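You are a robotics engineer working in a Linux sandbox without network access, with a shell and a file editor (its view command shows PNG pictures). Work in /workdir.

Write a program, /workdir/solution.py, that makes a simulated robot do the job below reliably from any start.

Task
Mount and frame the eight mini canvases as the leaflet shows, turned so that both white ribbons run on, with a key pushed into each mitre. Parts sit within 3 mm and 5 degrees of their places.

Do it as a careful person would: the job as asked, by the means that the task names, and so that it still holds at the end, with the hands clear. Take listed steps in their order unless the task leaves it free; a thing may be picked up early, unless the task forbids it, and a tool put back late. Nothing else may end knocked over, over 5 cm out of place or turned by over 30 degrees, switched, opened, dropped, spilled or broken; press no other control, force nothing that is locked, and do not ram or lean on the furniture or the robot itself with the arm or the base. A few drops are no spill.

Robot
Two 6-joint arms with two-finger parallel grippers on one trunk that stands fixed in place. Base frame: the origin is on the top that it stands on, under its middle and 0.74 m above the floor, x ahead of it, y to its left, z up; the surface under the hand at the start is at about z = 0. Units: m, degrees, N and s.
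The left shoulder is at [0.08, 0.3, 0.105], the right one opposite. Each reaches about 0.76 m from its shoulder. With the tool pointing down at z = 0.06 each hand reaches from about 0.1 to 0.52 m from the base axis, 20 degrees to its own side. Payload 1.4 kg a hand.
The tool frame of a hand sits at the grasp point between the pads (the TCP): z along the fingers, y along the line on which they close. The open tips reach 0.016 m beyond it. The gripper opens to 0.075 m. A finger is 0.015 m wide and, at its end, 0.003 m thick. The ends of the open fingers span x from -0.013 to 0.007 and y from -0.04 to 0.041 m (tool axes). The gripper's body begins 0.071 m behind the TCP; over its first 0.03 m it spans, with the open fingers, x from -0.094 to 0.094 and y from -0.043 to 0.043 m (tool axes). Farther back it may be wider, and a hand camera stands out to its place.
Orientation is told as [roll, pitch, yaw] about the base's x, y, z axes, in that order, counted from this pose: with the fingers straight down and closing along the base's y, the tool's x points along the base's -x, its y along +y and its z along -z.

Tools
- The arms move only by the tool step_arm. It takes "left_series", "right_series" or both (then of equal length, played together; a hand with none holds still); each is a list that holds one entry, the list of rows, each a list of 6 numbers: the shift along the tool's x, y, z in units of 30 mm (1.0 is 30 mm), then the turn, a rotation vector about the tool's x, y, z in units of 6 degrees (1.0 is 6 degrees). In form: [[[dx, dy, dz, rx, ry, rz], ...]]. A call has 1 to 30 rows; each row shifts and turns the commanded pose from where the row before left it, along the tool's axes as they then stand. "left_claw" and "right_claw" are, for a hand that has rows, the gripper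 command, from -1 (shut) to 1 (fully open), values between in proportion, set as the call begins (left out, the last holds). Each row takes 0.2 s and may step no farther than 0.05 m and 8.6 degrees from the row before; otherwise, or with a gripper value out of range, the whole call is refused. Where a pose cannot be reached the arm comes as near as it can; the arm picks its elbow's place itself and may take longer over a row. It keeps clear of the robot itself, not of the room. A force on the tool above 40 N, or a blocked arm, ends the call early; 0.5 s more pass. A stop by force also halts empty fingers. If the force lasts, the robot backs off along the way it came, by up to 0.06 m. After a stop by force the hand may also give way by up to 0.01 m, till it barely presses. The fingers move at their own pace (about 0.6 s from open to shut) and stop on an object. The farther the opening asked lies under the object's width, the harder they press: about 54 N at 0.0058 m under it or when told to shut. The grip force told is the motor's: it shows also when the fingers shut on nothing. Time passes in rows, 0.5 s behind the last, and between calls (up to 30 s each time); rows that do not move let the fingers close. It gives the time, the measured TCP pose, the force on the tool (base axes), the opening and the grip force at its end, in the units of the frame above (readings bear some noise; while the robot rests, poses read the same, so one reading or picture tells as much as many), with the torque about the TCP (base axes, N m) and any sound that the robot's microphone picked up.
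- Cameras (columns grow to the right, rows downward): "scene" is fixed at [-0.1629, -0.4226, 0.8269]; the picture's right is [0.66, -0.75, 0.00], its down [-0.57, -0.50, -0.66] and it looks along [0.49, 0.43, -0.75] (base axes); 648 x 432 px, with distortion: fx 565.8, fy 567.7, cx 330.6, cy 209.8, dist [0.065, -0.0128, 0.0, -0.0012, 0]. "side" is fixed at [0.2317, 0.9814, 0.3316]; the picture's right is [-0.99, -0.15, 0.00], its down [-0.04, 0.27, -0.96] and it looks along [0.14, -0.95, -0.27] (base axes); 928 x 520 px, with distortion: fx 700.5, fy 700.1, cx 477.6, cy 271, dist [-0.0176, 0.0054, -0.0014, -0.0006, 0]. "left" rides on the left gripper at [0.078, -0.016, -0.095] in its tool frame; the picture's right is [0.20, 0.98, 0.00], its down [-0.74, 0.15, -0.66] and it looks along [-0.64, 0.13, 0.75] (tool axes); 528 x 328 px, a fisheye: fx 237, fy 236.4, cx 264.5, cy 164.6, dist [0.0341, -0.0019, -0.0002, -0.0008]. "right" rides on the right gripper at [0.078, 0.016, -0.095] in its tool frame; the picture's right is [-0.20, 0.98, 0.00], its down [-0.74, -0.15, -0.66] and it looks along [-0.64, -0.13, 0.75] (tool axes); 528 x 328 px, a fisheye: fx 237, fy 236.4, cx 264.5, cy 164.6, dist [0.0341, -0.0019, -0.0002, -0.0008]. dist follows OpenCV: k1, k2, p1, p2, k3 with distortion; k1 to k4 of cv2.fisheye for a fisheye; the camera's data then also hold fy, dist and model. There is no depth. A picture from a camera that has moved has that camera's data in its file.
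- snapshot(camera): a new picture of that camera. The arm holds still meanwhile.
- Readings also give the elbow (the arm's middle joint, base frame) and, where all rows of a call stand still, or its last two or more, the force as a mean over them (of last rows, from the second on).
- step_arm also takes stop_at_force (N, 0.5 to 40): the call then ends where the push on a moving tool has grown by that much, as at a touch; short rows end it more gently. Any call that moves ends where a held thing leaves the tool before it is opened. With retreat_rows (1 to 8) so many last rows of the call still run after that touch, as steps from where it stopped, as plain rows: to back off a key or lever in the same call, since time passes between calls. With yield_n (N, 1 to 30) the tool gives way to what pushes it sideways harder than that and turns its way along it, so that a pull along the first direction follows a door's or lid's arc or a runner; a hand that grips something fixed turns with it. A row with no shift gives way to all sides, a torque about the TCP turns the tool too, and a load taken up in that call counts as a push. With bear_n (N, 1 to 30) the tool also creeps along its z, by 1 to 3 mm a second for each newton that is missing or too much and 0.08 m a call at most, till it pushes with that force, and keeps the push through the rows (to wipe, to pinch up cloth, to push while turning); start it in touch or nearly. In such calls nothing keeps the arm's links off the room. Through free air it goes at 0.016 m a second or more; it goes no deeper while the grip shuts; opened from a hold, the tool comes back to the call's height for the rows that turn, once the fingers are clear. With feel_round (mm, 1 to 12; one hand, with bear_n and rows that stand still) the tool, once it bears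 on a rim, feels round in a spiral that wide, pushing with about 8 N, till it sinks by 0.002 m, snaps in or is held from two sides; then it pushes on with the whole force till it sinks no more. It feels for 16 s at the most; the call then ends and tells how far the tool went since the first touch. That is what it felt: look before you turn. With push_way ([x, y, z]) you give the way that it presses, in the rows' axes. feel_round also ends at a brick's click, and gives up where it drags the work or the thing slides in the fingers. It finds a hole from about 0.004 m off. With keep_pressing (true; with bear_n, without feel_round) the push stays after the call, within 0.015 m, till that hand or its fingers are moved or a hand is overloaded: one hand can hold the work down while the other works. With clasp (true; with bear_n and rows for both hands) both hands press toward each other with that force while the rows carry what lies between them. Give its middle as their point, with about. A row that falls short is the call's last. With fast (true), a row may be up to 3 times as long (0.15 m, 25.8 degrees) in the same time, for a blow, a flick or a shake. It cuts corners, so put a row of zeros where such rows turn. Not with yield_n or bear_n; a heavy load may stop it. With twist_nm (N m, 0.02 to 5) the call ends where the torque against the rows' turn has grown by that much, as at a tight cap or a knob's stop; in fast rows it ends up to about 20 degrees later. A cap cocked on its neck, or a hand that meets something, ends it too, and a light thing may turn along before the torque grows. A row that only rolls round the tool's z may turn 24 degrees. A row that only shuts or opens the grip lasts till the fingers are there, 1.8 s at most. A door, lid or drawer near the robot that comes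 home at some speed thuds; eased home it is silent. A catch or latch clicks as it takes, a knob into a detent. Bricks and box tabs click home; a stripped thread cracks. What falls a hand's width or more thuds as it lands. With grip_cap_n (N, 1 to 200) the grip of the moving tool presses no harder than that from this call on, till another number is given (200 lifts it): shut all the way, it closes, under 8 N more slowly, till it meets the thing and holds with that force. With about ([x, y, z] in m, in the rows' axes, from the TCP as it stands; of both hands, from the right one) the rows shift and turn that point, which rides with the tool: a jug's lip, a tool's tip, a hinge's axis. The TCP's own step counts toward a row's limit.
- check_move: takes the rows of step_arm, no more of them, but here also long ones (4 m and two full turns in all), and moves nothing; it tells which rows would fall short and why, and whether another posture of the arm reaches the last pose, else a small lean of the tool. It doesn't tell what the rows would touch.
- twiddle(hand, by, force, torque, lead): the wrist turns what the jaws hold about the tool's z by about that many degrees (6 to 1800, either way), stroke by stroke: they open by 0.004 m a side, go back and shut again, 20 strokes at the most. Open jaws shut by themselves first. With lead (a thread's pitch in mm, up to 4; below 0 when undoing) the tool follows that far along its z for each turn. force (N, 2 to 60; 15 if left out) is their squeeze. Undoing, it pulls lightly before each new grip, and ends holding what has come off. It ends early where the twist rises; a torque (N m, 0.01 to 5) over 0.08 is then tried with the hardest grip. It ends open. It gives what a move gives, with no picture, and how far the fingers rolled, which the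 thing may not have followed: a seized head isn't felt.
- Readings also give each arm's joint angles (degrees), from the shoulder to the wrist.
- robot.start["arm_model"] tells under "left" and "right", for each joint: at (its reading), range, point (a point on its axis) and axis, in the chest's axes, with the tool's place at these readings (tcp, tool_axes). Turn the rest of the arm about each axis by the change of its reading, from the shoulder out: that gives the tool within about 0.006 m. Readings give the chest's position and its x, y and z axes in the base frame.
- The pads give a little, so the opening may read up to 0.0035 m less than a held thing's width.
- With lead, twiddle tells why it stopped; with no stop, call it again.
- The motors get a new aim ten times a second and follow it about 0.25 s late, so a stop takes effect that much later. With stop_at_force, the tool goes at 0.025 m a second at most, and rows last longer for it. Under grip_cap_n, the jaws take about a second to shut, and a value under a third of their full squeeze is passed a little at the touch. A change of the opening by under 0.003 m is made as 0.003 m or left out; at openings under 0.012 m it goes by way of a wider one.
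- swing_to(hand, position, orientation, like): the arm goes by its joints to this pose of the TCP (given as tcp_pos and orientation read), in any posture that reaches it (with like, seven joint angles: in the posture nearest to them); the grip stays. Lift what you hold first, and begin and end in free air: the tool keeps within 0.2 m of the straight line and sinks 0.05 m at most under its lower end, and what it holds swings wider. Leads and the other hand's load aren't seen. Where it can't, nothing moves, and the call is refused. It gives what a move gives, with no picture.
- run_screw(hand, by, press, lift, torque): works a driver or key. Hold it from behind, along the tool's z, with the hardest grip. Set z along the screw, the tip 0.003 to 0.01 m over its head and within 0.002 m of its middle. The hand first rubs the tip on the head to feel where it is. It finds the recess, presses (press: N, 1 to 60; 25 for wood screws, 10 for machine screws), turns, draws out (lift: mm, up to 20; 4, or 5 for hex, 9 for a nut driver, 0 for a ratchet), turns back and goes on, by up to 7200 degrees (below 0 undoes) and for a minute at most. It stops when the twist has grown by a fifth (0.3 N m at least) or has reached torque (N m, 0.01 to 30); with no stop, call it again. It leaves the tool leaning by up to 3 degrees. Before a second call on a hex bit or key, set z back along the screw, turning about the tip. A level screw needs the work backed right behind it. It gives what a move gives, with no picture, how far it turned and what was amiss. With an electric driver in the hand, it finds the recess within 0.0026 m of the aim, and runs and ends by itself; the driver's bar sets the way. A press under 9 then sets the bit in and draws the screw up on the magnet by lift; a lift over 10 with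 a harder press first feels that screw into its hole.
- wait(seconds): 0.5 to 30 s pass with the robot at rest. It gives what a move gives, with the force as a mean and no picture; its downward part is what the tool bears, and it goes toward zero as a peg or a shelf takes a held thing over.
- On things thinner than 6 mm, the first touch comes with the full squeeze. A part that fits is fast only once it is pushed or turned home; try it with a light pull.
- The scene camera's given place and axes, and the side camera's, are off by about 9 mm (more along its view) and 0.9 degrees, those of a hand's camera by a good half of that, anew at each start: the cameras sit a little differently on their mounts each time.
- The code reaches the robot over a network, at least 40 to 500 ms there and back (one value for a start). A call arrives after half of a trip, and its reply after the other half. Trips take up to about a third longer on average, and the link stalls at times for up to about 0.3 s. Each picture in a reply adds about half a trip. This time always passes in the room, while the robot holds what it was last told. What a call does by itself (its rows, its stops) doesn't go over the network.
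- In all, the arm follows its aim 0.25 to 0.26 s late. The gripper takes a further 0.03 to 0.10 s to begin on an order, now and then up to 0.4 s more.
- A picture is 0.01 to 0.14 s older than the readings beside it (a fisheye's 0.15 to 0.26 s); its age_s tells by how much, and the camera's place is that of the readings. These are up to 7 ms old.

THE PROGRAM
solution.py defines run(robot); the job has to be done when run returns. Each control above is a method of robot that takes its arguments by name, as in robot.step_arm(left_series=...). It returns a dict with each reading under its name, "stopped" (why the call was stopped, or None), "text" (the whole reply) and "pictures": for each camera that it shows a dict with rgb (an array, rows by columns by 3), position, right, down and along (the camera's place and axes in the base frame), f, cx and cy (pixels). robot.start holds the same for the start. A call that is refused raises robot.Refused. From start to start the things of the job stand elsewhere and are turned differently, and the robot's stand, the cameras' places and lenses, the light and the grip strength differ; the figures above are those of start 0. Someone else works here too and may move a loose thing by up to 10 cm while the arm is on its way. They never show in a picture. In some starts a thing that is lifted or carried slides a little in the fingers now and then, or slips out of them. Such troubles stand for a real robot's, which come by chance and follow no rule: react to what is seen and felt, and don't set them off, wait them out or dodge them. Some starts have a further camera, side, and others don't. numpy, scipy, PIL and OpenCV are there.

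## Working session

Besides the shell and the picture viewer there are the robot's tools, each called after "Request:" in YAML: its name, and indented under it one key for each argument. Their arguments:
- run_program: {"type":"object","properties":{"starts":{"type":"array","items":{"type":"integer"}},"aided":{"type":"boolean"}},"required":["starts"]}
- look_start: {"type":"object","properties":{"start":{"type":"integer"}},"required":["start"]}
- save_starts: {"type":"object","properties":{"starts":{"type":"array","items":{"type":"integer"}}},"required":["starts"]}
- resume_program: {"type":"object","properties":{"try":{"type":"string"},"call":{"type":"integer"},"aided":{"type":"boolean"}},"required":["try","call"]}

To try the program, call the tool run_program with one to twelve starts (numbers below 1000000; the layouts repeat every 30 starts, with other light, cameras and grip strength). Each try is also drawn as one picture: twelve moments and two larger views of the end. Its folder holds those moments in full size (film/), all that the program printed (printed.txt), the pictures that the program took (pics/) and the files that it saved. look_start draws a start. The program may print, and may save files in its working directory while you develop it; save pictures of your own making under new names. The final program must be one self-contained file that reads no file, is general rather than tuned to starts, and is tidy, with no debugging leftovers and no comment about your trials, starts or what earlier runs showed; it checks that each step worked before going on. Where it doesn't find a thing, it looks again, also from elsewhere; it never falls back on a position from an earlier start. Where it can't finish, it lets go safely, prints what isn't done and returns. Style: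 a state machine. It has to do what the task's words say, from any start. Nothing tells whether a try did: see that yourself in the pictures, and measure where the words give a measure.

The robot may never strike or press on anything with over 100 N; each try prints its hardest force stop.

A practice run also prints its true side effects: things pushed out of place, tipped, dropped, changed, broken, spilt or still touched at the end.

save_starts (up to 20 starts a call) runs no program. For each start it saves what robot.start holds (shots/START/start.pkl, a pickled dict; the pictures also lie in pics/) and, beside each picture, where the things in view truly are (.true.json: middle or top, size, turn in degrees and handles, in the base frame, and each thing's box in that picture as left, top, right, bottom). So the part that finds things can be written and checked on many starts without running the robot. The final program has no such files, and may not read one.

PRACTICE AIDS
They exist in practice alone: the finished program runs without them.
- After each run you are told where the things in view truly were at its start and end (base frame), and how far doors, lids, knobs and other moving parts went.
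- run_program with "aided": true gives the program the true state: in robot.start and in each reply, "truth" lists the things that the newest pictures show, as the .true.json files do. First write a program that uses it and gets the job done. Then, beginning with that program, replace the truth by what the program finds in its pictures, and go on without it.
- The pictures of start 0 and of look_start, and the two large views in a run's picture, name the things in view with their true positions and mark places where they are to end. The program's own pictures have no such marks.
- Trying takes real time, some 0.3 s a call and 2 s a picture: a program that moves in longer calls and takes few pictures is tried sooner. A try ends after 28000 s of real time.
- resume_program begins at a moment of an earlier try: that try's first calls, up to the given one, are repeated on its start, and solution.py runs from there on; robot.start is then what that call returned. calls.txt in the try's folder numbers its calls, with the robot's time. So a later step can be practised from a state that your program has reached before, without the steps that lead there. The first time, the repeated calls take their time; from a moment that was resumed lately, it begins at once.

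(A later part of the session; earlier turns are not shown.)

View /workdir/v/a.png

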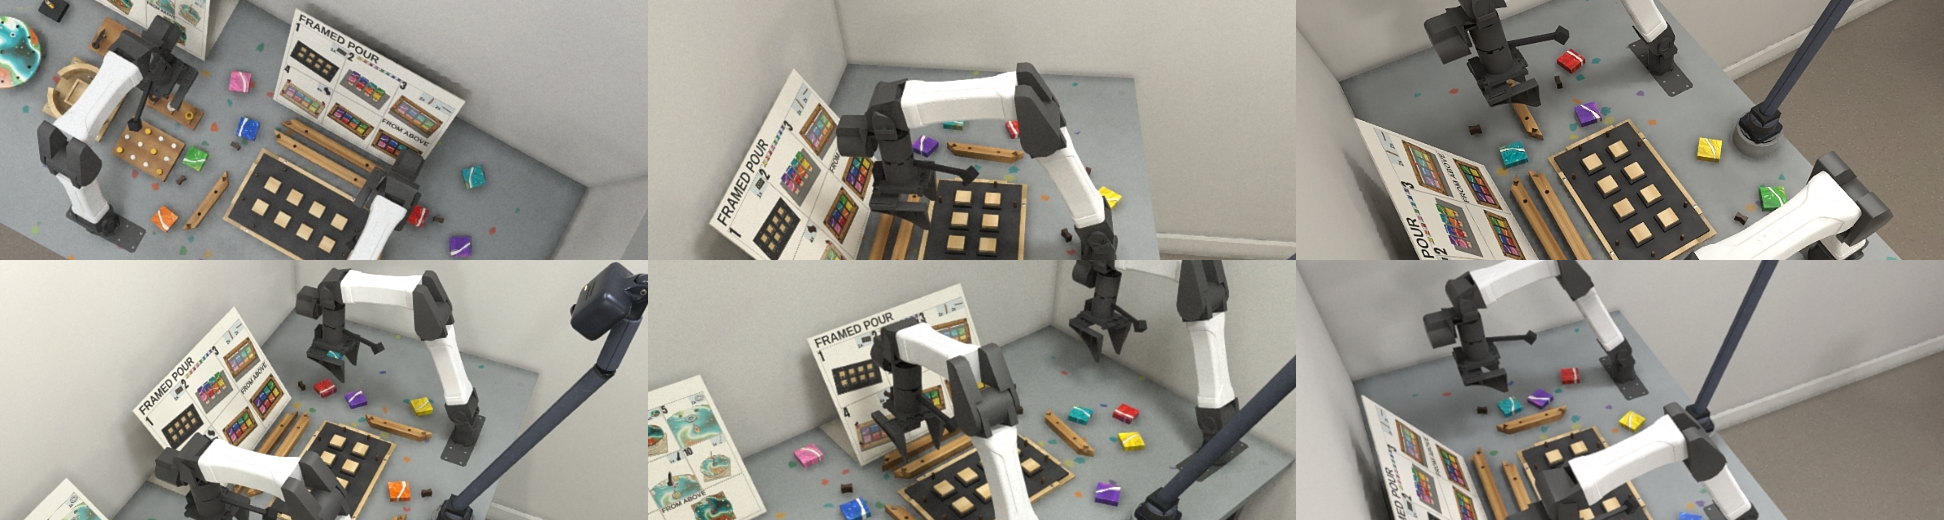

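```bash
cd /workdir && ls && wc -l src/* && cat dev/build.py && cat dev/ed.py
```

```text
dev
pics
runs
shots
solution.py
src
start0
truth_tab.py
v
   110 src/a_geometry.py
    76 src/b_kinematics.py
   375 src/c_vision.py
   164 src/d_shapes.py
   206 src/e_arm.py
    82 src/f_belief.py
   173 src/g_scene.py
   339 src/h_planner.py
   116 src/i_hands.py
   213 src/j_views.py
   257 src/k_finder.py
   507 src/l_job.py
  2618 total
"""build.py [experiment.py] : solution.py = src + harness (+ experiment); build.py final : src only"""
import sys,glob,pickle,json
sys.path.insert(0,'/workdir/dev')
src=''.join(open(f).read().rstrip('\n')+'\n\n\n' for f in sorted(glob.glob('/workdir/src/*.py'))).rstrip('\n')+'\n'
if sys.argv[1:]!=['final']:
    if sys.argv[1:] and sys.argv[1][0]=='+': src+='\n_main=run\n'+open('/workdir/dev/'+sys.argv[1][1:]).read()+open('/workdir/dev/hooks.py').read()
    elif len(sys.argv)>1:
        from layouts import layout,BY
        tab={}
        for s in range(30):
            st=pickle.load(open(f'/workdir/shots/{s}/start.pkl','rb'))
            tab[tuple(st['pictures']['scene']['position'])]=(s,BY[s],[(t['name'].replace(' mini','').replace(' frame','').replace('bow-tie ',''),*t['centre'][:2],t['yaw']) for t in layout(s)])
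        src+='\nTABLE='+repr(tab)+'\n'+open('/workdir/dev/xcommon.py').read()+open(sys.argv[1]).read()
    else: src+='\n_main=run\n'+open('/workdir/dev/hooks.py').read()
    src+=open('/workdir/dev/harness.py').read()
open('/workdir/solution.py','w').write(src); compile(src,'solution.py','exec')
def sub(f,a,b,n=1):
    f='/workdir/'+(f if '/' in f else __import__('glob').glob('/workdir/src/'+f+'_*.py')[0][9:])
    s=open(f).read(); assert s.count(a)>=1,(f,a); assert n!=1 or s.count(a)==1,('many',f,a); open(f,'w').write(s.replace(a,b))
def between(f,a,b,new):
    f='/workdir/'+(f if '/' in f else __import__('glob').glob('/workdir/src/'+f+'_*.py')[0][9:])
    s=open(f).read(); i=s.index(a); j=s.index(b,i) if b else len(s); open(f,'w').write(s[:i]+new+s[j:])
```

```bash
cd /workdir && cat src/k_finder*
```

```text
# --------------------------------------------------------------------------------------
# Finding parts by their colours and silhouettes
# --------------------------------------------------------------------------------------

TINTS = {  # hue and its tolerance (degrees), least and most saturation, most brightness (the table's is 1)
    "purple": (267, 22, 0.22, 2, 9), "blue": (222, 18, 0.25, 2, 9), "teal": (182, 18, 0.25, 2, 9),
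    "green": (112, 28, 0.22, 2, 9), "pink": (330, 18, 0.18, 2, 9), "red": (0, 11, 0.3, 2, 9),
    "orange": (22, 8, 0.4, 2, 9), "yellow": (53, 11, 0.3, 2, 9),
    "bar": (31.5, 7, 0.27, 0.68, 9), "key": (18, 12, 0.12, 0.52, 0.95),
}
FALLEN = spread(4, 6)  # the covariance of a part that may lie anyhow


def likeness(hsv, material, leeway=1.0):
    """How much colours are like a material's, from 0 to 1."""
    hue, tolerance, least, most, brightest = TINTS[material]
    tests = ((leeway * tolerance - abs(wrap(hsv[..., 0] - hue, 360))) / (0.6 * tolerance),
             (hsv[..., 1] - least) / 0.1, (leeway * most - hsv[..., 1]) / 0.1, (brightest - hsv[..., 2]) / 0.2)
    return np.clip(np.minimum.reduce(tests) + 0.5, 0, 1)


def resting(poses, points, boxes):
    """The poses, raised or lowered till the points rest on the table or on level boxes."""
    points = apply(poses, points)
    ground = np.zeros(points.shape[:2])
    for T, half in boxes:
        over = (abs((points - T[:3, 3]) @ T[:3, :2]) < half[:2]).all(-1)
        ground = np.maximum(ground, over * (T[2, 3] + half[2]))
    poses[:, 2, 3] += (ground - points[..., 2]).max(1)
    return poses


class Finder:
    """Seeks one part in one view. `telling` marks the pixels where its colour would mean something."""

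    def __init__(self, view, part):
        self.view, self.part, self.picture, self.scene = view, part, view.picture, view.scene
        self.depth, expected = view.foreseen(but=part)
        self.telling = view.clear & ~grown(view.enlarged(likeness(expected, part.material, 1.6) > 0.3), 3)
        self.like = likeness(view.hsv, part.material) * self.telling

    def cover(self, poses, count, margin=0.0):
        """For the silhouette at each pose: its area in the part's colour and its telling area, in pixels."""
        _, points, normals = skin(self.part.shape, count, margin)
        seen = inv(self.picture.pose) @ poses
        points, normals = apply(seen, points), normals @ seen[:, :3, :3].swapaxes(1, 2)
        areas = np.maximum(-(points * normals).sum(-1), 0) / (points ** 2).sum(-1) ** 1.5 * self.picture.focal.prod()
        pixels = self.picture.project(points)
        return [(areas * self.picture.lookup(pixels, image)).sum(1) for image in (self.like, self.telling)]

    def overlap(self, T):
        """The shares of the silhouette, and of a rim round it, that have the part's colour."""
        (like, area), (wider_like, wider_area) = (np.ravel(self.cover(T[None], 3000, m)) for m in (0.0, 0.005))
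        return like / (area + 10), (wider_like - like) / max(wider_area - area, 0.2 * area, 10)

    def patch(self, T, points):
        """The share of these points that tell anything, and the share of those that have the part's colour."""
        pixels = self.picture.pixels(apply(T, points.reshape(-1, 3)))
        telling, like = (self.picture.lookup(pixels, image) for image in (self.telling, self.like))
        return telling.mean(), like.sum() / max(telling.sum(), 1)

    def in_sight(self, T):
        """Whether enough of the part would show to tell what it is. Of a long bar one end will do."""
        points = skin(self.part.shape, 3000, 0.005)[1]
        ends = [self.patch(T, points[points[:, 0] * sign > 0.75 * self.part.size[0]])[0] > 0.55 for sign in (1, -1)]
        shown = self.patch(T, points)[0]
        return shown > 0.55 and all(ends) or self.part.kind == "long bar" and shown > 0.68 and any(ends)

    def ends_there(self, T, least):
        """Whether the part's colour is seen to stop at so many of its ends, and to go on at none."""
        (x, y, height), stops = self.part.size, []
        for sign in (1, -1):
            patches = [self.patch(T, grid(sign * (x + np.linspace(0.002, 0.012, 5)), np.linspace(-y, y, 7), z))
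                       for z in (0, height)]
            if any(shown > 0.5 for shown, _ in patches):
                stops.append(any(shown > 0.5 and like < 0.3 for shown, like in patches))
        return all(stops) and len(stops) >= least

    def is_gone(self):
        """Whether the part would show plainly where it is believed to be, and does not."""
        T, eye = self.part.pose, self.picture.pose[:3, 3]
        points = apply(T, skin(self.part.shape, 150)[1])
        pixels, distances = self.picture.pixels(points), np.linalg.norm(points - eye, axis=1)
        unhidden = self.picture.lookup(pixels, self.view.enlarged(self.depth)) > distances - 0.01
        plain = unhidden & self.picture.lookup(pixels, self.telling) & (distances < 0.3)
        return plain.mean() > 0.6 and self.overlap(T)[0] < 0.2

    def agrees(self):
        """Whether the colours fit the believed pose."""
        inside, rim = self.overlap(self.part.pose)
        return inside > 0.2 and rim < 0.3 * inside and not self.ribbon_turn(self.part.pose)

    def blobs(self):
        """For each patch of the part's colour that could be it, the rays (base frame) through its pixels."""
        mask = cv2.morphologyEx((self.like > 0.5).astype(np.uint8), cv2.MORPH_CLOSE,
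                                np.ones((9, 9) if self.part.colour else (1, 1), np.uint8))
        count, labels, stats, _ = cv2.connectedComponentsWithStats(mask)
        eye = self.picture.pose[:3, 3]
        for label in sorted(range(1, count), key=lambda i: -stats[i, cv2.CC_STAT_AREA])[:12]:
            rays = self.picture.rays(np.argwhere(labels == label)[:, ::-1]) @ self.picture.pose[:3, :3].T
            distances = eye[2] / np.maximum(-rays[:, 2], 0.1)
            size = (distances ** 2).sum() / self.picture.focal.prod() / (4 * self.part.size[0] * self.part.size[1])
            if len(rays) > 45 and 0.25 < size < 7 and np.median(distances) < 0.45:
                yield rays

    def best_pose(self, rays, fallen):
        """The pose whose silhouette best covers a patch, found by random trials that narrow down."""
        chance, eye, (half, _, height) = np.random.default_rng(0), self.picture.pose[:3, 3], self.part.size
        count, n, centre = 160 if half > 0.05 else 90, 900 if fallen else 350, shift(z=height / 2)
        rays = rays[chance.integers(len(rays), size=(2, n))]
        ends = eye + rays * ((height / 2 + fallen * chance.uniform(0, 0.035, n) - eye[2]) / rays[..., 2])[..., None]
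        along = ends[1] - ends[0]
        poses = from_vectors(ends.mean(0), np.arctan2(along[:, 1:2], along[:, :1]) * (0, 0, 1))
        poses = poses @ from_vectors(chance.normal(size=(n, 1)) * (0.25 * half, 0, 0), np.zeros((n, 3)))
        boxes = [box for box in Room(self.scene, self.view.arm, [self.part]).low
                 if fallen and box_distance(ends[0, :40], [box]).min() < half + 0.02]
        support = np.vstack(skin(self.part.shape, 150)[:2]) - centre[:3, 3]
        steps = np.array([0.12 * half + 0.002, 0.004, 0.004, fallen * (0.12 if half > 0.05 else 0.3), fallen * 0.005 / half, 0.005 / half])
        for scale in (1.0, 0.7, 0.5, 0.3, 0.2, 0.1):
            poses = resting(poses, support, boxes)
            like, area = self.cover(poses @ inv(centre), count)
            faults = (area - 2 * like) / (like.max() + 1) + 4 * poses[:, 2, 3] + (poses[:, 2, 2] < np.cos(48 * DEG))
            best = poses[np.argsort(faults)[:10]]
            trials = chance.normal(size=(n // 2, 6)) * steps * scale
            trials[:, 5] += np.pi * (chance.random(n // 2) < 0.2)
            poses = np.vstack([best, best[chance.integers(10, size=n // 2)] @ from_vectors(trials[:, :3], trials[:, 3:])])
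        return best[0] @ inv(centre)

    def ribbon_turn(self, T):
        """By how much a canvas's pose has to be turned to have its ribbon where it shows; None if that is unclear."""
        if not self.part.colour or self.part.roll:
            return 0
        steps = np.linspace(-21, 21, 22)
        spots = grid(steps, steps, CANVAS_HEIGHT / MM)
        middle = np.polyval(np.polyfit((-25, 0, 25), RIBBONS[self.part.colour], 2), spots[..., 0])
        ribbon, scores = np.exp(-0.5 * ((spots[..., 1] - middle) / 3.5) ** 2), []
        for quarter in range(4):
            pixels = self.picture.pixels(apply(T @ turn(2, quarter * np.pi / 2), spots * MM))
            shown = self.picture.lookup(pixels, self.view.clear)
            if shown.mean() < 0.6:
                return None
            scores.append(np.corrcoef(ribbon[shown], -self.picture.lookup(pixels, self.view.hsv)[shown][:, 1])[0, 1])
        second, best = np.sort(scores)[-2:]
        return np.argmax(scores) * np.pi / 2 if best > 0.5 and best > second + 0.15 else None

    def face_turn(self, T):
        """The like for a canvas that stands on edge, to have its painted face where it shows."""
        face = grid(*[np.linspace(-0.015, 0.015, 5)] * 2, CANVAS_HEIGHT)
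        for angle in (0, np.pi):
            axes = T @ turn(2, angle) @ self.part.upright_axes
            if unit(apply(inv(axes), self.picture.pose[:3, 3]))[2] > 0.3 and min(self.patch(axes, face)) > 0.55:
                return angle
        return None

    def slot_votes(self):
        """How plainly a bar's ends show the slots in the face that is believed to have them; below 0 in the other."""
        slot = flat(BAR_MITRE[self.part.kind], 0, 135 * DEG) @ shift(y=SLOT_INSET)
        spots = np.vstack([apply(slot, grid(np.linspace(4, 9.5, 4), np.linspace(-3, 3, 4)).reshape(-1, 3) * MM),
                           grid(slot[0, 3] - np.linspace(20, 30, 4) * MM, np.linspace(-8, 8, 4) * MM).reshape(-1, 3)])
        T, eye, votes = self.part.pose @ self.part.upright_axes, self.picture.pose[:3, 3], 0
        for end, face in itertools.product((1, -1), repeat=2):
            points = apply(T, spots * (end, 1, 1) + (0, 0, BAR_HEIGHT * (face > 0)))
            pixels, distance = self.picture.pixels(points), np.linalg.norm(eye - points[0])
            shown = self.picture.lookup(pixels, self.view.clear & self.view.enlarged(self.depth > distance - 0.005))
            if shown.all() and distance < 0.33 and face * unit(eye - points[0]) @ T[:3, 2] > 0.62:
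                inside, beside = self.picture.sample(pixels.reshape(2, -1, 2))
                wood = np.median(beside, 0)
                contrast = np.percentile(np.linalg.norm(inside - wood, axis=1), 75) / np.linalg.norm(wood)
                votes += face * np.clip((contrast - 0.24) / 0.1, -1, 1)
        return votes

    def mitre_votes(self):
        """By how many edge points a bar's mitres match better than they would if it lay end for end."""
        part, votes = self.part, 0
        for sign, T in ((1, part.pose), (-1, part.pose @ turn(2, np.pi))):
            fit = Fit(self.picture, [(part.shape, T)], FALLEN / 4, self.scene.hiding(self.view.arm, [part]))
            for outline in fit.outlines.values():
                votes += sign * ((abs(fit.errors[0]) < 1) & (abs(outline.points[:, 0]) > part.size[0] - 0.03)).sum()
        return votes

    def orient_bar(self, fallen):
        """Only its mitres tell which way round a bar lies, and only its slots which way up a fallen one does."""
        part = self.part
        mitres = np.inf if part.roll % 2 else self.mitre_votes()
        if mitres < -12:
            part.turn_round()
        if abs(mitres) > 12 and part.votes < 3:
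            part.votes += self.slot_votes() if fallen else 1
        if part.votes < (-0.5 if part.seat is None else -2.5):
            part.turn_over()

    def fitted(self, T, covariance):
        """The pose that the picture's edges give near T, and the share of the outline that they confirm."""
        self.part.assume(T, covariance)
        _, fit = self.scene.match(self.view.arm, self.picture, [self.part])
        self.part.pose = None
        return fit.pose(), fit.shares[0]

    def is_convincing(self, T, share, level, in_sight):
        (inside, rim), room = self.overlap(T), Room(self.scene, self.view.arm)
        if not level and box_distance(apply(T, skin(self.part.shape, 150)[1]), room.low + room.tall).min() > 0.006:
            return False  # it would lean on nothing
        ends = in_sight * (1 if self.part.kind == "long bar" else 2)
        if self.part.material == "bar" and not (inside > (0.88 if level else 0.75) and self.ends_there(T, ends)):
            return False
        if self.part.material == "bar" and not level and share > 0.68:
            return True
        if level and box_distance(apply(T, [(0, 0, 0.005)]), room.low)[0] < 0:
            return False
        return inside > 0.55 and rim < (0.2 if self.part.kind == "key" else 0.35) and share > (0.7 if level else 0.55)

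    def candidates(self, fallen):
        """A fallen bar may lie among others, so that only its edges tell where it ends."""
        is_bar = self.part.material == "bar"
        for rays in self.blobs():
            T, covariance = self.best_pose(rays, fallen), FALLEN
            (inside, rim), in_sight, level = self.overlap(T), self.in_sight(T), lies_flat(T)
            if inside < 0.55 or rim > 0.6 or not (in_sight or fallen and is_bar):
                continue
            if level:
                T, covariance = flat(*T[:2, 3], yaw_of(T)), lying(3, 0.3 / self.part.size[0] ** 0.7)
            guesses = [T @ flat(slide, 0, flip) for flip in (0, np.pi)[:1 + is_bar]
                       for slide in ((0,) if in_sight else np.arange(-0.036, 0.04, 0.012))]
            T, share = max((self.fitted(guess, covariance) for guess in guesses), key=lambda fit: fit[1])
            angle = self.face_turn(T) if self.part.colour and self.part.roll else self.ribbon_turn(T)
            if angle is not None and self.is_convincing(T, share, level, in_sight):
                yield T @ turn(2, angle), covariance, share

    def on_seats(self):
        """A fallen part may have slid onto one of its seats, where its silhouette tells little."""
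        part, covariance = self.part, spread(1, 1)
        top = grid(*(np.linspace(-0.5, 0.5, 7) * half for half in part.size[:2]), part.size[2]).reshape(-1, 3)
        for seat in self.scene.free_seats(part):
            points = apply(self.scene.board.pose @ seat, top)
            colours = self.picture.lookup(self.picture.pixels(points), self.view.hsv)
            if (self.view.shows(points) * likeness(colours, part.material)).mean() > 0.6:
                T, share = self.fitted(self.scene.board.pose @ seat, covariance)
                if share > 0.7 and self.ribbon_turn(T) == 0:
                    yield T, covariance, share

    def find(self, fallen=False):
        """Tells whether the view shows the part; if so, the belief takes it in. A fallen one may lie anyhow."""
        part = self.part
        part.pose = None
        part.lay(0)
        found = [(share + 0.1, 0, T, covariance) for T, covariance, share in (self.on_seats() if fallen else ())]
        for roll in (0,) if not fallen else (0, 1, 3) if part.material == "bar" else (0, 1):
            part.lay(roll)
            for tilted in {False, fallen}:
                found += [(share + 0.05 * lies_flat(T), roll, T, covariance)
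                          for T, covariance, share in self.candidates(tilted)]
        if found:
            _, roll, T, covariance = max(found, key=lambda candidate: candidate[0])
            part.lay(roll)
            part.assume(T, covariance)
            self.scene.observe(self.view.arm, self.picture, [part], least=0.4)
        return bool(found)
```

```bash
cd /workdir && cat src/g_scene* src/j_views*
```

```text
# --------------------------------------------------------------------------------------
# The scene: the board and the parts, followed with the hand cameras
# --------------------------------------------------------------------------------------

ON_TABLE = spread((0, 0, 0.2), (0.08, 0.08, 0))
MODEL_ERROR = spread(0.07, 0.05)


def lying(shift_mm, turn_deg):
    """The covariance of a thing that lies on the table."""
    return ON_TABLE + spread((shift_mm, shift_mm, 0), (0, 0, turn_deg))


def sight_line(part):
    """The direction from a held part to the hand's camera, in the part's axes."""
    return unit(apply(inv(part.pose), part.holder.mount[:3, 3]) - (0, 0, part.size[2] / 2))


def model_error(body):
    """The size that a key seems to have changes too much with the light to tell its distance better than the grip."""
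    distance = np.r_[0.005 * sight_line(body), 0, 0, 0] if body.holder and body.kind == "key" else np.zeros(6)
    return MODEL_ERROR + np.outer(distance, distance)


class Part(Body):
    """`seat` is its place in the board's axes, from the time that it has been put there.

    `roll` tells by how many quarter turns it lies off upright. Its shape, size and pose go by the face that is down.
    """

    def __init__(self, belief, kind, colour=None):
        super().__init__(belief)
        self.kind, self.colour, self.seat = kind, colour, None
        self.material = colour or kind.split()[-1]
        self.name = f"{colour} canvas" if colour else kind
        self.setbacks = self.detours = self.absences = self.doubts = 0
        self.lay(0)
        self.question()

    def question(self, votes=0):
        """A bar's ends have to be looked at till enough `votes` confirm how it lies, or no `looks` are left."""
        self.votes, self.looks = votes, 4 * (self.material == "bar")

    def lay(self, roll):
        self.roll = roll % (2 if self.kind == "key" else 4)
        self.shape, self.size, self.upright_axes = part_model(self.kind, self.colour, self.roll)

    def turn_over(self):
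        """Takes a bar to lie just as it does, but with its slots in the opposite face."""
        self.lay(2 - self.roll)
        self.turn_round(-self.votes)

    def turn_round(self, votes=0):
        """Takes a bar to lie where it does, but end for end."""
        self.pose, self.seat, self.votes = self.pose @ turn(2, np.pi), None, votes
        rates = np.eye(len(self.belief.covariance))[self.block]
        self.belief.derive(self, carry_over(turn(2, np.pi)) @ rates)

    def box(self, T=None):
        x, y, height = self.size
        return (self.place() if T is None else T) @ shift(z=height / 2), (x, y, height / 2)


class Scene:
    def __init__(self, robot):
        self.robot, self.belief = robot, Belief()
        self.arms = [Arm(robot, name, self.belief) for name in ("left", "right")]
        self.board = Body(self.belief, board_shape())
        self.leaflet_places = LEAFLET_PLACES
        self.parts = [Part(self.belief, "canvas", colour) for colour in COLOURS]
        self.parts += [Part(self.belief, kind) for kind in ["long bar"] * 2 + ["short bar"] * 2 + ["key"] * 4]

    def other(self, arm):
        return self.arms[arm is self.arms[0]]

    def known(self):
        return [body for body in [self.board] + self.parts if body.pose is not None]

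    def free_seats(self, part):
        """The seats that no other part has been put on or lies on."""
        board = self.board.pose
        taken = [(other.pose if other.seat is None else board @ other.seat)[:3, 3] for other in self.parts
                 if other.name == part.name and other is not part and other.pose is not None]
        return [seat for seat in seats(part.kind, part.colour)
                if all(np.linalg.norm((board @ seat)[:3, 3] - p) > 0.015 for p in taken)]

    def seat_under(self, part, shift_mm, turn_deg):
        """The seat that a part lies on, give or take so much, or None."""
        for seat in () if part.roll else self.free_seats(part):
            error = to_vector(inv(self.board.pose @ seat) @ part.pose)
            if np.linalg.norm(error[:3]) < shift_mm * MM and np.linalg.norm(error[3:]) < turn_deg * DEG:
                return seat
        return None

    def snapshot(self, arm):
        picture = Picture(self.robot.snapshot(camera=arm.name)["pictures"][arm.name])
        picture.pose = arm.camera()
        return picture

    def find_mount(self, arm, picture):
        """Finds how the camera sits on the hand from the outline of the open fingers."""
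        picture.pose = arm.nominal_mount
        lever = carry_over(arm.nominal_mount)
        fit = Fit(picture, [(hand_shape(FULL_OPENING), np.eye(4))], lever @ spread((3, 3, 6), 0.35) @ lever.T)
        if fit.shares[0] > 0.6:
            arm.mount = inv(fit.pose()) @ arm.nominal_mount
        return fit.shares[0] > 0.6

    def hiding(self, arm, but=()):
        """What may hide things from this arm's camera."""
        things = [(hand_shape(round(arm.finger_gap(), 4)), arm.tool())]
        things += [(shade_shape(), T) for T in self.shaded_slots(arm)]
        return things + [(body.shape, body.place()) for body in self.known() if body not in but]

    def shaded_slots(self, arm):
        """The floors of the slots that this arm holds a key close over."""
        if not arm.load or arm.load.kind != "key":
            return []
        return [T for T in self.board.pose @ seats("key")[::2] if np.linalg.norm((arm.load.place() - T)[:3, 3]) < 0.025]

    def match(self, arm, picture, bodies):
        picture.pose = arm.camera()
        rates = np.vstack([motion_rates(body, body.place()) - motion_rates(arm, body.place()) for body in bodies])
        covariance = rates @ self.belief.covariance @ rates.T + block_diag(*map(model_error, bodies))
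        return rates, Fit(picture, [(body.shape, body.place()) for body in bodies], covariance,
                          self.hiding(arm, bodies))

    def observe(self, arm, picture, bodies, least=0.45):
        """Corrects the belief with those of the bodies that the picture shows, and returns them."""
        bodies, settled = list(bodies), False
        while bodies:
            rates, fit = self.match(arm, picture, bodies)
            shown = [body for body, share, count in zip(bodies, fit.shares, fit.counts) if share > least and count > 7]
            if not shown:
                break
            if len(shown) < len(fit.outlines):
                bodies = shown
                continue
            settled = settled or abs(fit.motion.reshape(-1, 6) / np.repeat((2 * MM, DEG), 3)).max() < 1
            self.belief.update(rates, fit, firm=settled)
            if settled:
                return shown
            settled = True
        return []

    def recheck(self, arm, picture, part, leeway):
        """Tells whether the part has plainly moved, by no more than the leeway; the belief then goes with it."""
        _, tight = self.match(arm, picture, [part])
        loose = Fit(picture, tight.bodies, tight.covariance + leeway, tight.others)
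        doubt = tight.covariance + np.linalg.solve(loose.covariance @ loose.information + np.eye(6), loose.covariance)
        surprise = loose.motion @ np.linalg.solve(doubt, loose.motion)
        moved = surprise > 30 and loose.counts[0] > 12 and loose.shares[0] > max(0.55, tight.shares[0] - 0.02)
        if moved:
            part.correct(loose.motion)
            self.belief.loosen(part, leeway / 4)
        return moved

    def nearby(self, arm, reach=0.24):
        """The known things near a hand's camera."""
        camera = arm.camera()[:3, 3]
        near = [part for part in self.parts if part.pose is not None
                and box_distance(camera[None], [part.box()])[0] < reach]
        return [self.board] + near


def box_distance(points, boxes):
    """How far each point is from the nearest of the (pose, half sizes) boxes."""
    frames, halves = np.array([T for T, _ in boxes]), np.array([half for _, half in boxes])
    local = points @ frames[:, :3, :3] - frames[:, None, :3, 3] @ frames[:, :3, :3]
    beyond = abs(local) - halves[:, None]
    return (np.sqrt((np.maximum(beyond, 0) ** 2).sum(-1)) + np.minimum(beyond.max(-1), 0)).min(0)


# --------------------------------------------------------------------------------------
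# Looking the table over
# --------------------------------------------------------------------------------------

CELL = 0.005  # of maps of the table
COARSE = 3  # pixels to a ray, where a whole picture is foreseen
SURVEY_OPENING = 0.012
TIPPING_MARGIN, SLANT = 10 * DEG, 11 * DEG


def grid(xs, ys, z=0.0):
    return np.stack([*np.meshgrid(xs, ys, indexing="ij"), np.full((len(xs), len(ys)), z)], -1)


def grown(mask, pixels):
    disc = cv2.getStructuringElement(cv2.MORPH_ELLIPSE, (2 * pixels + 1, 2 * pixels + 1))
    return cv2.dilate(mask.astype(np.uint8), disc) > 0


def balanced_hsv(rgb, table):
    """Hue, saturation and value of colours, in a light in which the table is white."""
    return cv2.cvtColor((rgb / table).astype(np.float32), cv2.COLOR_RGB2HSV)


def behind(eye, points, boxes, balls=np.zeros((0, 4))):
    """Which points are hidden from the eye by one of the boxes or balls."""
    lines, hidden = points - eye, np.zeros(len(points), bool)
    for T, half in boxes:
        start, along = apply(inv(T), eye), lines @ T[:3, :3] + 1e-12
        a, b = (-start - half) / along, (half - start) / along
        hidden |= np.maximum(np.minimum(a, b).max(1), 0) < np.minimum(np.maximum(a, b).min(1), 1)
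    centres = balls[:, :3] - eye
    ahead = unit(lines) @ centres.T
    return hidden | ((ahead > 0) & ((centres ** 2).sum(1) - ahead ** 2 < balls[:, 3] ** 2)).any(1)


class View:
    """A hand camera's picture and what it should show. The table is in sight where it is `clear`."""

    def __init__(self, scene, arm, picture):
        self.scene, self.arm, self.picture = scene, arm, picture
        picture.pose = arm.camera()
        pixels = picture.lattice(COARSE)
        self.rays = picture.rays(pixels.reshape(-1, 2))
        eye, rays = picture.pose[:3, 3], self.rays @ picture.pose[:3, :3].T
        points = eye + rays * (eye[2] / np.maximum(-rays[:, 2:], 1e-3))
        room, own = Room(scene, arm), arm_balls(arm, arm.q[None], np.zeros((0, 4)))[0]
        hidden = behind(eye, points, room.robot[::2] + room.robot[1:2], np.vstack([own[:8], room.other[0]]))
        hidden |= np.isfinite(look_along(picture.pose, self.rays, scene.hiding(arm)[:1])[0])
        hidden |= ~picture.inside(pixels.reshape(-1, 2)) | (np.linalg.norm(points - eye, axis=1) > 0.6)
        self.past_robot = ~grown(self.enlarged(hidden), 2)
        if scene.board.pose is not None:
            hidden |= behind(eye, points, room.tall)
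        self.clear = ~grown(self.enlarged(hidden), 2)
        self.renderings = {}
        soft = cv2.GaussianBlur(picture.rgb, (0, 0), 0.7)
        ground = soft[self.clear & self.enlarged(np.isinf(self.foreseen()[0]))]
        grey = ground[np.ptp(ground, axis=1) < 0.2 * ground.max(1)]
        self.hsv = balanced_hsv(soft, np.median(grey if len(grey) > 500 else soft.reshape(-1, 3), 0))

    def foreseen(self, but=None):
        """For each ray, the depth and the colour (hue, saturation, value) that the known things give."""
        depth, colours = np.full(len(self.rays), np.inf), np.zeros((len(self.rays), 3), np.float32)
        for body in self.scene.known():
            if body is not but:
                if body not in self.renderings:
                    self.renderings[body] = look_along(self.picture.pose, self.rays, [(body.shape, body.place())])
                nearer = self.renderings[body][0] < depth
                depth[nearer], colours[nearer] = (values[nearer] for values in self.renderings[body])
        return depth, balanced_hsv(colours[None], MATERIALS["table"][0])[0]

    def enlarged(self, values):
        """From one value a ray to one a pixel."""
        width, height = self.picture.size
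        values = values.reshape(-(-height // COARSE), -1, *values.shape[1:])
        return values.repeat(COARSE, 0).repeat(COARSE, 1)[:height, :width]

    def shows(self, points):
        return self.picture.lookup(self.picture.pixels(points), self.clear)

    def guess_board(self):
        """Where the table, as seen from above, looks most like the board, and how much so."""
        def tones(rgb):
            return np.sqrt(cv2.GaussianBlur(rgb, (0, 0), 0.8))

        plan = grid(*(np.arange(CELL / 2 - half, half, CELL) for half in (0.11, 0.175)))
        eye = shift(z=50)
        _, pattern = look_along(eye, unit(plan.reshape(-1, 3) - eye[:3, 3]), [(board_shape(), np.eye(4))])
        pattern, n = pattern.reshape(plan.shape), 110
        middle = self.picture.pose[:2, 3]
        points = grid(*(middle[:, None] + np.arange(-n, n + 1) * CELL), PLINTH_TOP)
        top, shown = self.picture.sample(self.picture.pixels(points)), self.shows(points)
        top[~shown] = np.median(self.picture.rgb[self.clear], 0)
        guesses = []
        for yaw in range(-88, 90, 4):
            turned = cv2.warpAffine(top, cv2.getRotationMatrix2D((n, n), -yaw, 1), top.shape[:2],
                                    borderMode=cv2.BORDER_REPLICATE)
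            scores = cv2.matchTemplate(tones(turned), tones(pattern), cv2.TM_CCOEFF_NORMED)
            best = np.unravel_index(scores.argmax(), scores.shape)
            offset = (best + (np.array(pattern.shape[:2]) - 1) / 2 - n) * CELL
            guesses.append((flat(*middle, yaw * DEG) @ shift(*offset), scores[best]))
        return max(guesses, key=lambda guess: guess[1])


def sharpness(eye, points):
    """How well things on the table show from the eye, from 0 to 1."""
    distance = np.linalg.norm(points - eye, axis=-1)
    return np.clip((0.52 - distance * np.sqrt(distance / eye[..., 2])) / 0.2, 0, 1)


class Survey:
    """Chooses the postures to look from. `wanted` tells how much each of the `spots` calls for a look."""

    def __init__(self, scene):
        self.scene = scene
        spots = grid(np.arange(-0.04, 0.8, 0.025), np.arange(-1, 1, 0.025)).reshape(-1, 3)
        reach = np.min([np.linalg.norm(spots - shoulder(arm.side), axis=1) for arm in scene.arms], 0)
        self.spots = spots[reach < 0.74]
        self.wanted = np.zeros(len(self.spots))
        self.map = grid(np.arange(-0.05, 0.75, CELL), np.arange(-0.9, 0.9, CELL))
        self.bare = np.zeros(self.map.shape[:2], bool)
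        self.leaflet_votes = np.zeros(len(LEAFLET_PLACES))
        self.outlooks = {arm: self.sample_outlooks(arm) for arm in scene.arms}

    def sample_outlooks(self, arm):
        """Random postures with the hand high and the camera looking down, and how well each shows each spot."""
        low, high = np.array([(-110, -35, 45, 40, 45, -112), (110, 50, 130, 85, 135, 112)]) * DEG
        q = np.random.default_rng(0).uniform(low, high, (8000, 6))
        balls, cameras = arm_balls(arm, q, hand_balls(FULL_OPENING, arm.side)), forward(q, arm.side) @ arm.mount
        good = ((balls[:, 8:, 2] - balls[:, 8:, 3]).min(1) > 0.08) & (cameras[:, 2, 2] < -0.68)
        q, cameras = q[good][:1200], cameras[good][:1200]
        lens = Picture(self.scene.robot.start["pictures"][arm.name])
        pixels = lens.lattice(1)
        depth, _ = look_along(arm.mount, lens.rays(pixels.reshape(-1, 2)), [(hand_shape(SURVEY_OPENING), np.eye(4))])
        clear = ~grown(np.isfinite(depth).reshape(pixels.shape[:2]) | ~lens.inside(pixels), 22)
        return q, np.array([lens.lookup(lens.project(apply(inv(T), self.spots)), clear)
                            * sharpness(T[:3, 3], self.spots) for T in cameras], np.float32)

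    def want(self, middle, radius, weight=1.0):
        """Calls for looks round a place."""
        wanted = weight * np.exp(-0.5 * (np.linalg.norm(self.spots[:, :2] - middle[:2], axis=1) / radius) ** 2)
        self.wanted = np.maximum(self.wanted, wanted * (box_distance(self.spots, bench_boxes(self.scene)) > 0))

    def move_on(self, arms):
        """Takes one of the arms to where its camera shows most of what is wanted, and returns it."""
        options = []
        for arm in arms:
            q, coverage = self.outlooks[arm]
            effort = abs(q - arm.q).max(1) + abs(self.scene.other(arm).q - PARKED).max()
            gains = coverage @ self.wanted / (1 + effort / (400 * DEG))
            gains *= Room(self.scene, arm, parked=True).gaps(q, FULL_OPENING) > 0.025
            options += [(gains[i], arm, i) for i in np.argsort(-gains)[:8]]
        for _, arm, i in sorted(options, key=lambda option: -option[0]):
            q, coverage = self.outlooks[arm]
            park(self.scene, self.scene.other(arm))
            self.wanted *= 1 - 0.4 * coverage[i]
            coverage[i] = 0
            try:
                travel(self.scene, arm, q[i], SURVEY_OPENING)
                return arm
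            except NoWay:
                continue
        raise NoWay

    def note(self, view):
        """Takes in what a view shows. Spots where something unexplained lies stay wanted."""
        picture, eye = view.picture, view.picture.pose[:3, 3]
        covered = view.enlarged(np.isfinite(view.foreseen()[0]))
        bare = (view.hsv[..., 1] < 0.13) & (abs(view.hsv[..., 2] - 1) < 0.55) & view.clear & ~covered
        settled = ~grown(~(bare | grown(covered, 4)), 2) & view.clear
        self.wanted *= 1 - 0.8 * picture.lookup(picture.pixels(self.spots), settled) * sharpness(eye, self.spots)
        self.bare |= picture.lookup(picture.pixels(self.map), bare) & (sharpness(eye, self.map) > 0.2)

    def note_leaflet(self, view):
        """Narrows down where the leaflet stands, by where its white margins could show against the table."""
        picture, plane = view.picture, self.scene.board.pose @ LEAFLET_PLANE
        for sign, place in itertools.product((1, -1), range(len(LEAFLET_PLACES))):
            edge = LEAFLET_PLACES[place] + sign * LEAFLET_HALF
            points = grid(edge + sign * np.array([-7, -5, 5, 8, 12]) * MM, np.linspace(0.011, 0.07, 12))
            points = apply(plane, points[..., [2, 0, 1]])
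            pixels = picture.pixels(points)
            if picture.lookup(pixels, view.past_robot).all() and np.linalg.norm(points[0, 0] - picture.pose[:3, 3]) < 0.42:
                tones = np.log(picture.sample(pixels).min(-1) + 5)
                steps = tones[:2].mean(0) - tones[2:].max(0)
                self.leaflet_votes[place] += np.clip((min(steps[:2].mean(), np.median(steps)) - 0.06) / 0.08, -0.5, 1)
        self.scene.leaflet_places = LEAFLET_PLACES[self.leaflet_votes > self.leaflet_votes.max() - 1.2]

    def free_spots(self, part):
        """Poses at which a part could be set down, and what speaks against each, such as ground not seen bare.

        A part that is not upright is tilted so far that it tips onto its next face. One that has swung between
        the pads may have to be let go aslant, for the hand to stay off the table.
        """
        chance, n = np.random.default_rng(0), 6000
        poses = from_vectors(chance.uniform((0.08, -0.6, 0), (0.58, 0.6, 0), (n, 3)),
                             chance.uniform(-np.pi, np.pi, (n, 1)) * (0, 0, 1))
        ground = grid(*(np.linspace(-half, half, int(half / 0.006) + 2) for half in np.add(part.size[:2], 0.018)))
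        ground = apply(poses, ground.reshape(-1, 3)) + (0, 0, 0.002)
        cells = np.clip((ground - self.map[0, 0])[..., :2] / CELL + 0.5, 0, np.array(self.bare.shape) - 1).astype(int)
        under = box_distance(ground.reshape(-1, 3), [part.box()]).reshape(n, -1) < 0.015
        clutter = 1 - (self.bare[cells[..., 0], cells[..., 1]] | under).mean(1)
        room = Room(self.scene, self.scene.arms[0], [part])
        free = [i for i in np.flatnonzero(clutter < 0.2)[:900]
                if box_distance(ground[i], room.low + room.tall + room.robot).min() > 0][:350]
        turns = [(np.zeros(3), 6 * (part.roll > 0))]
        if part.roll:
            tilt = np.array([np.arctan2(2 * part.size[1], part.size[2]) + TIPPING_MARGIN, 0, 0])
            turns += [(way * tilt, 0) for way in ((1, -1) if part.kind == "key" or part.roll == 2 else [part.roll - 2])]
        elif part.holder:
            turns += [(way * min(SLANT, 0.012 / part.size[0]) * part.pose[1, :3], 3) for way in (1, -1)]
        spots = np.concatenate([poses[free] @ from_vector(np.r_[0, 0, 0, rotation]) for rotation, _ in turns])
        costs = np.concatenate([10 * clutter[free] + cost for _, cost in turns])
        return shift(z=SPOT_HEIGHT) @ resting(spots, skin(part.shape, 150)[0], []), costs
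```

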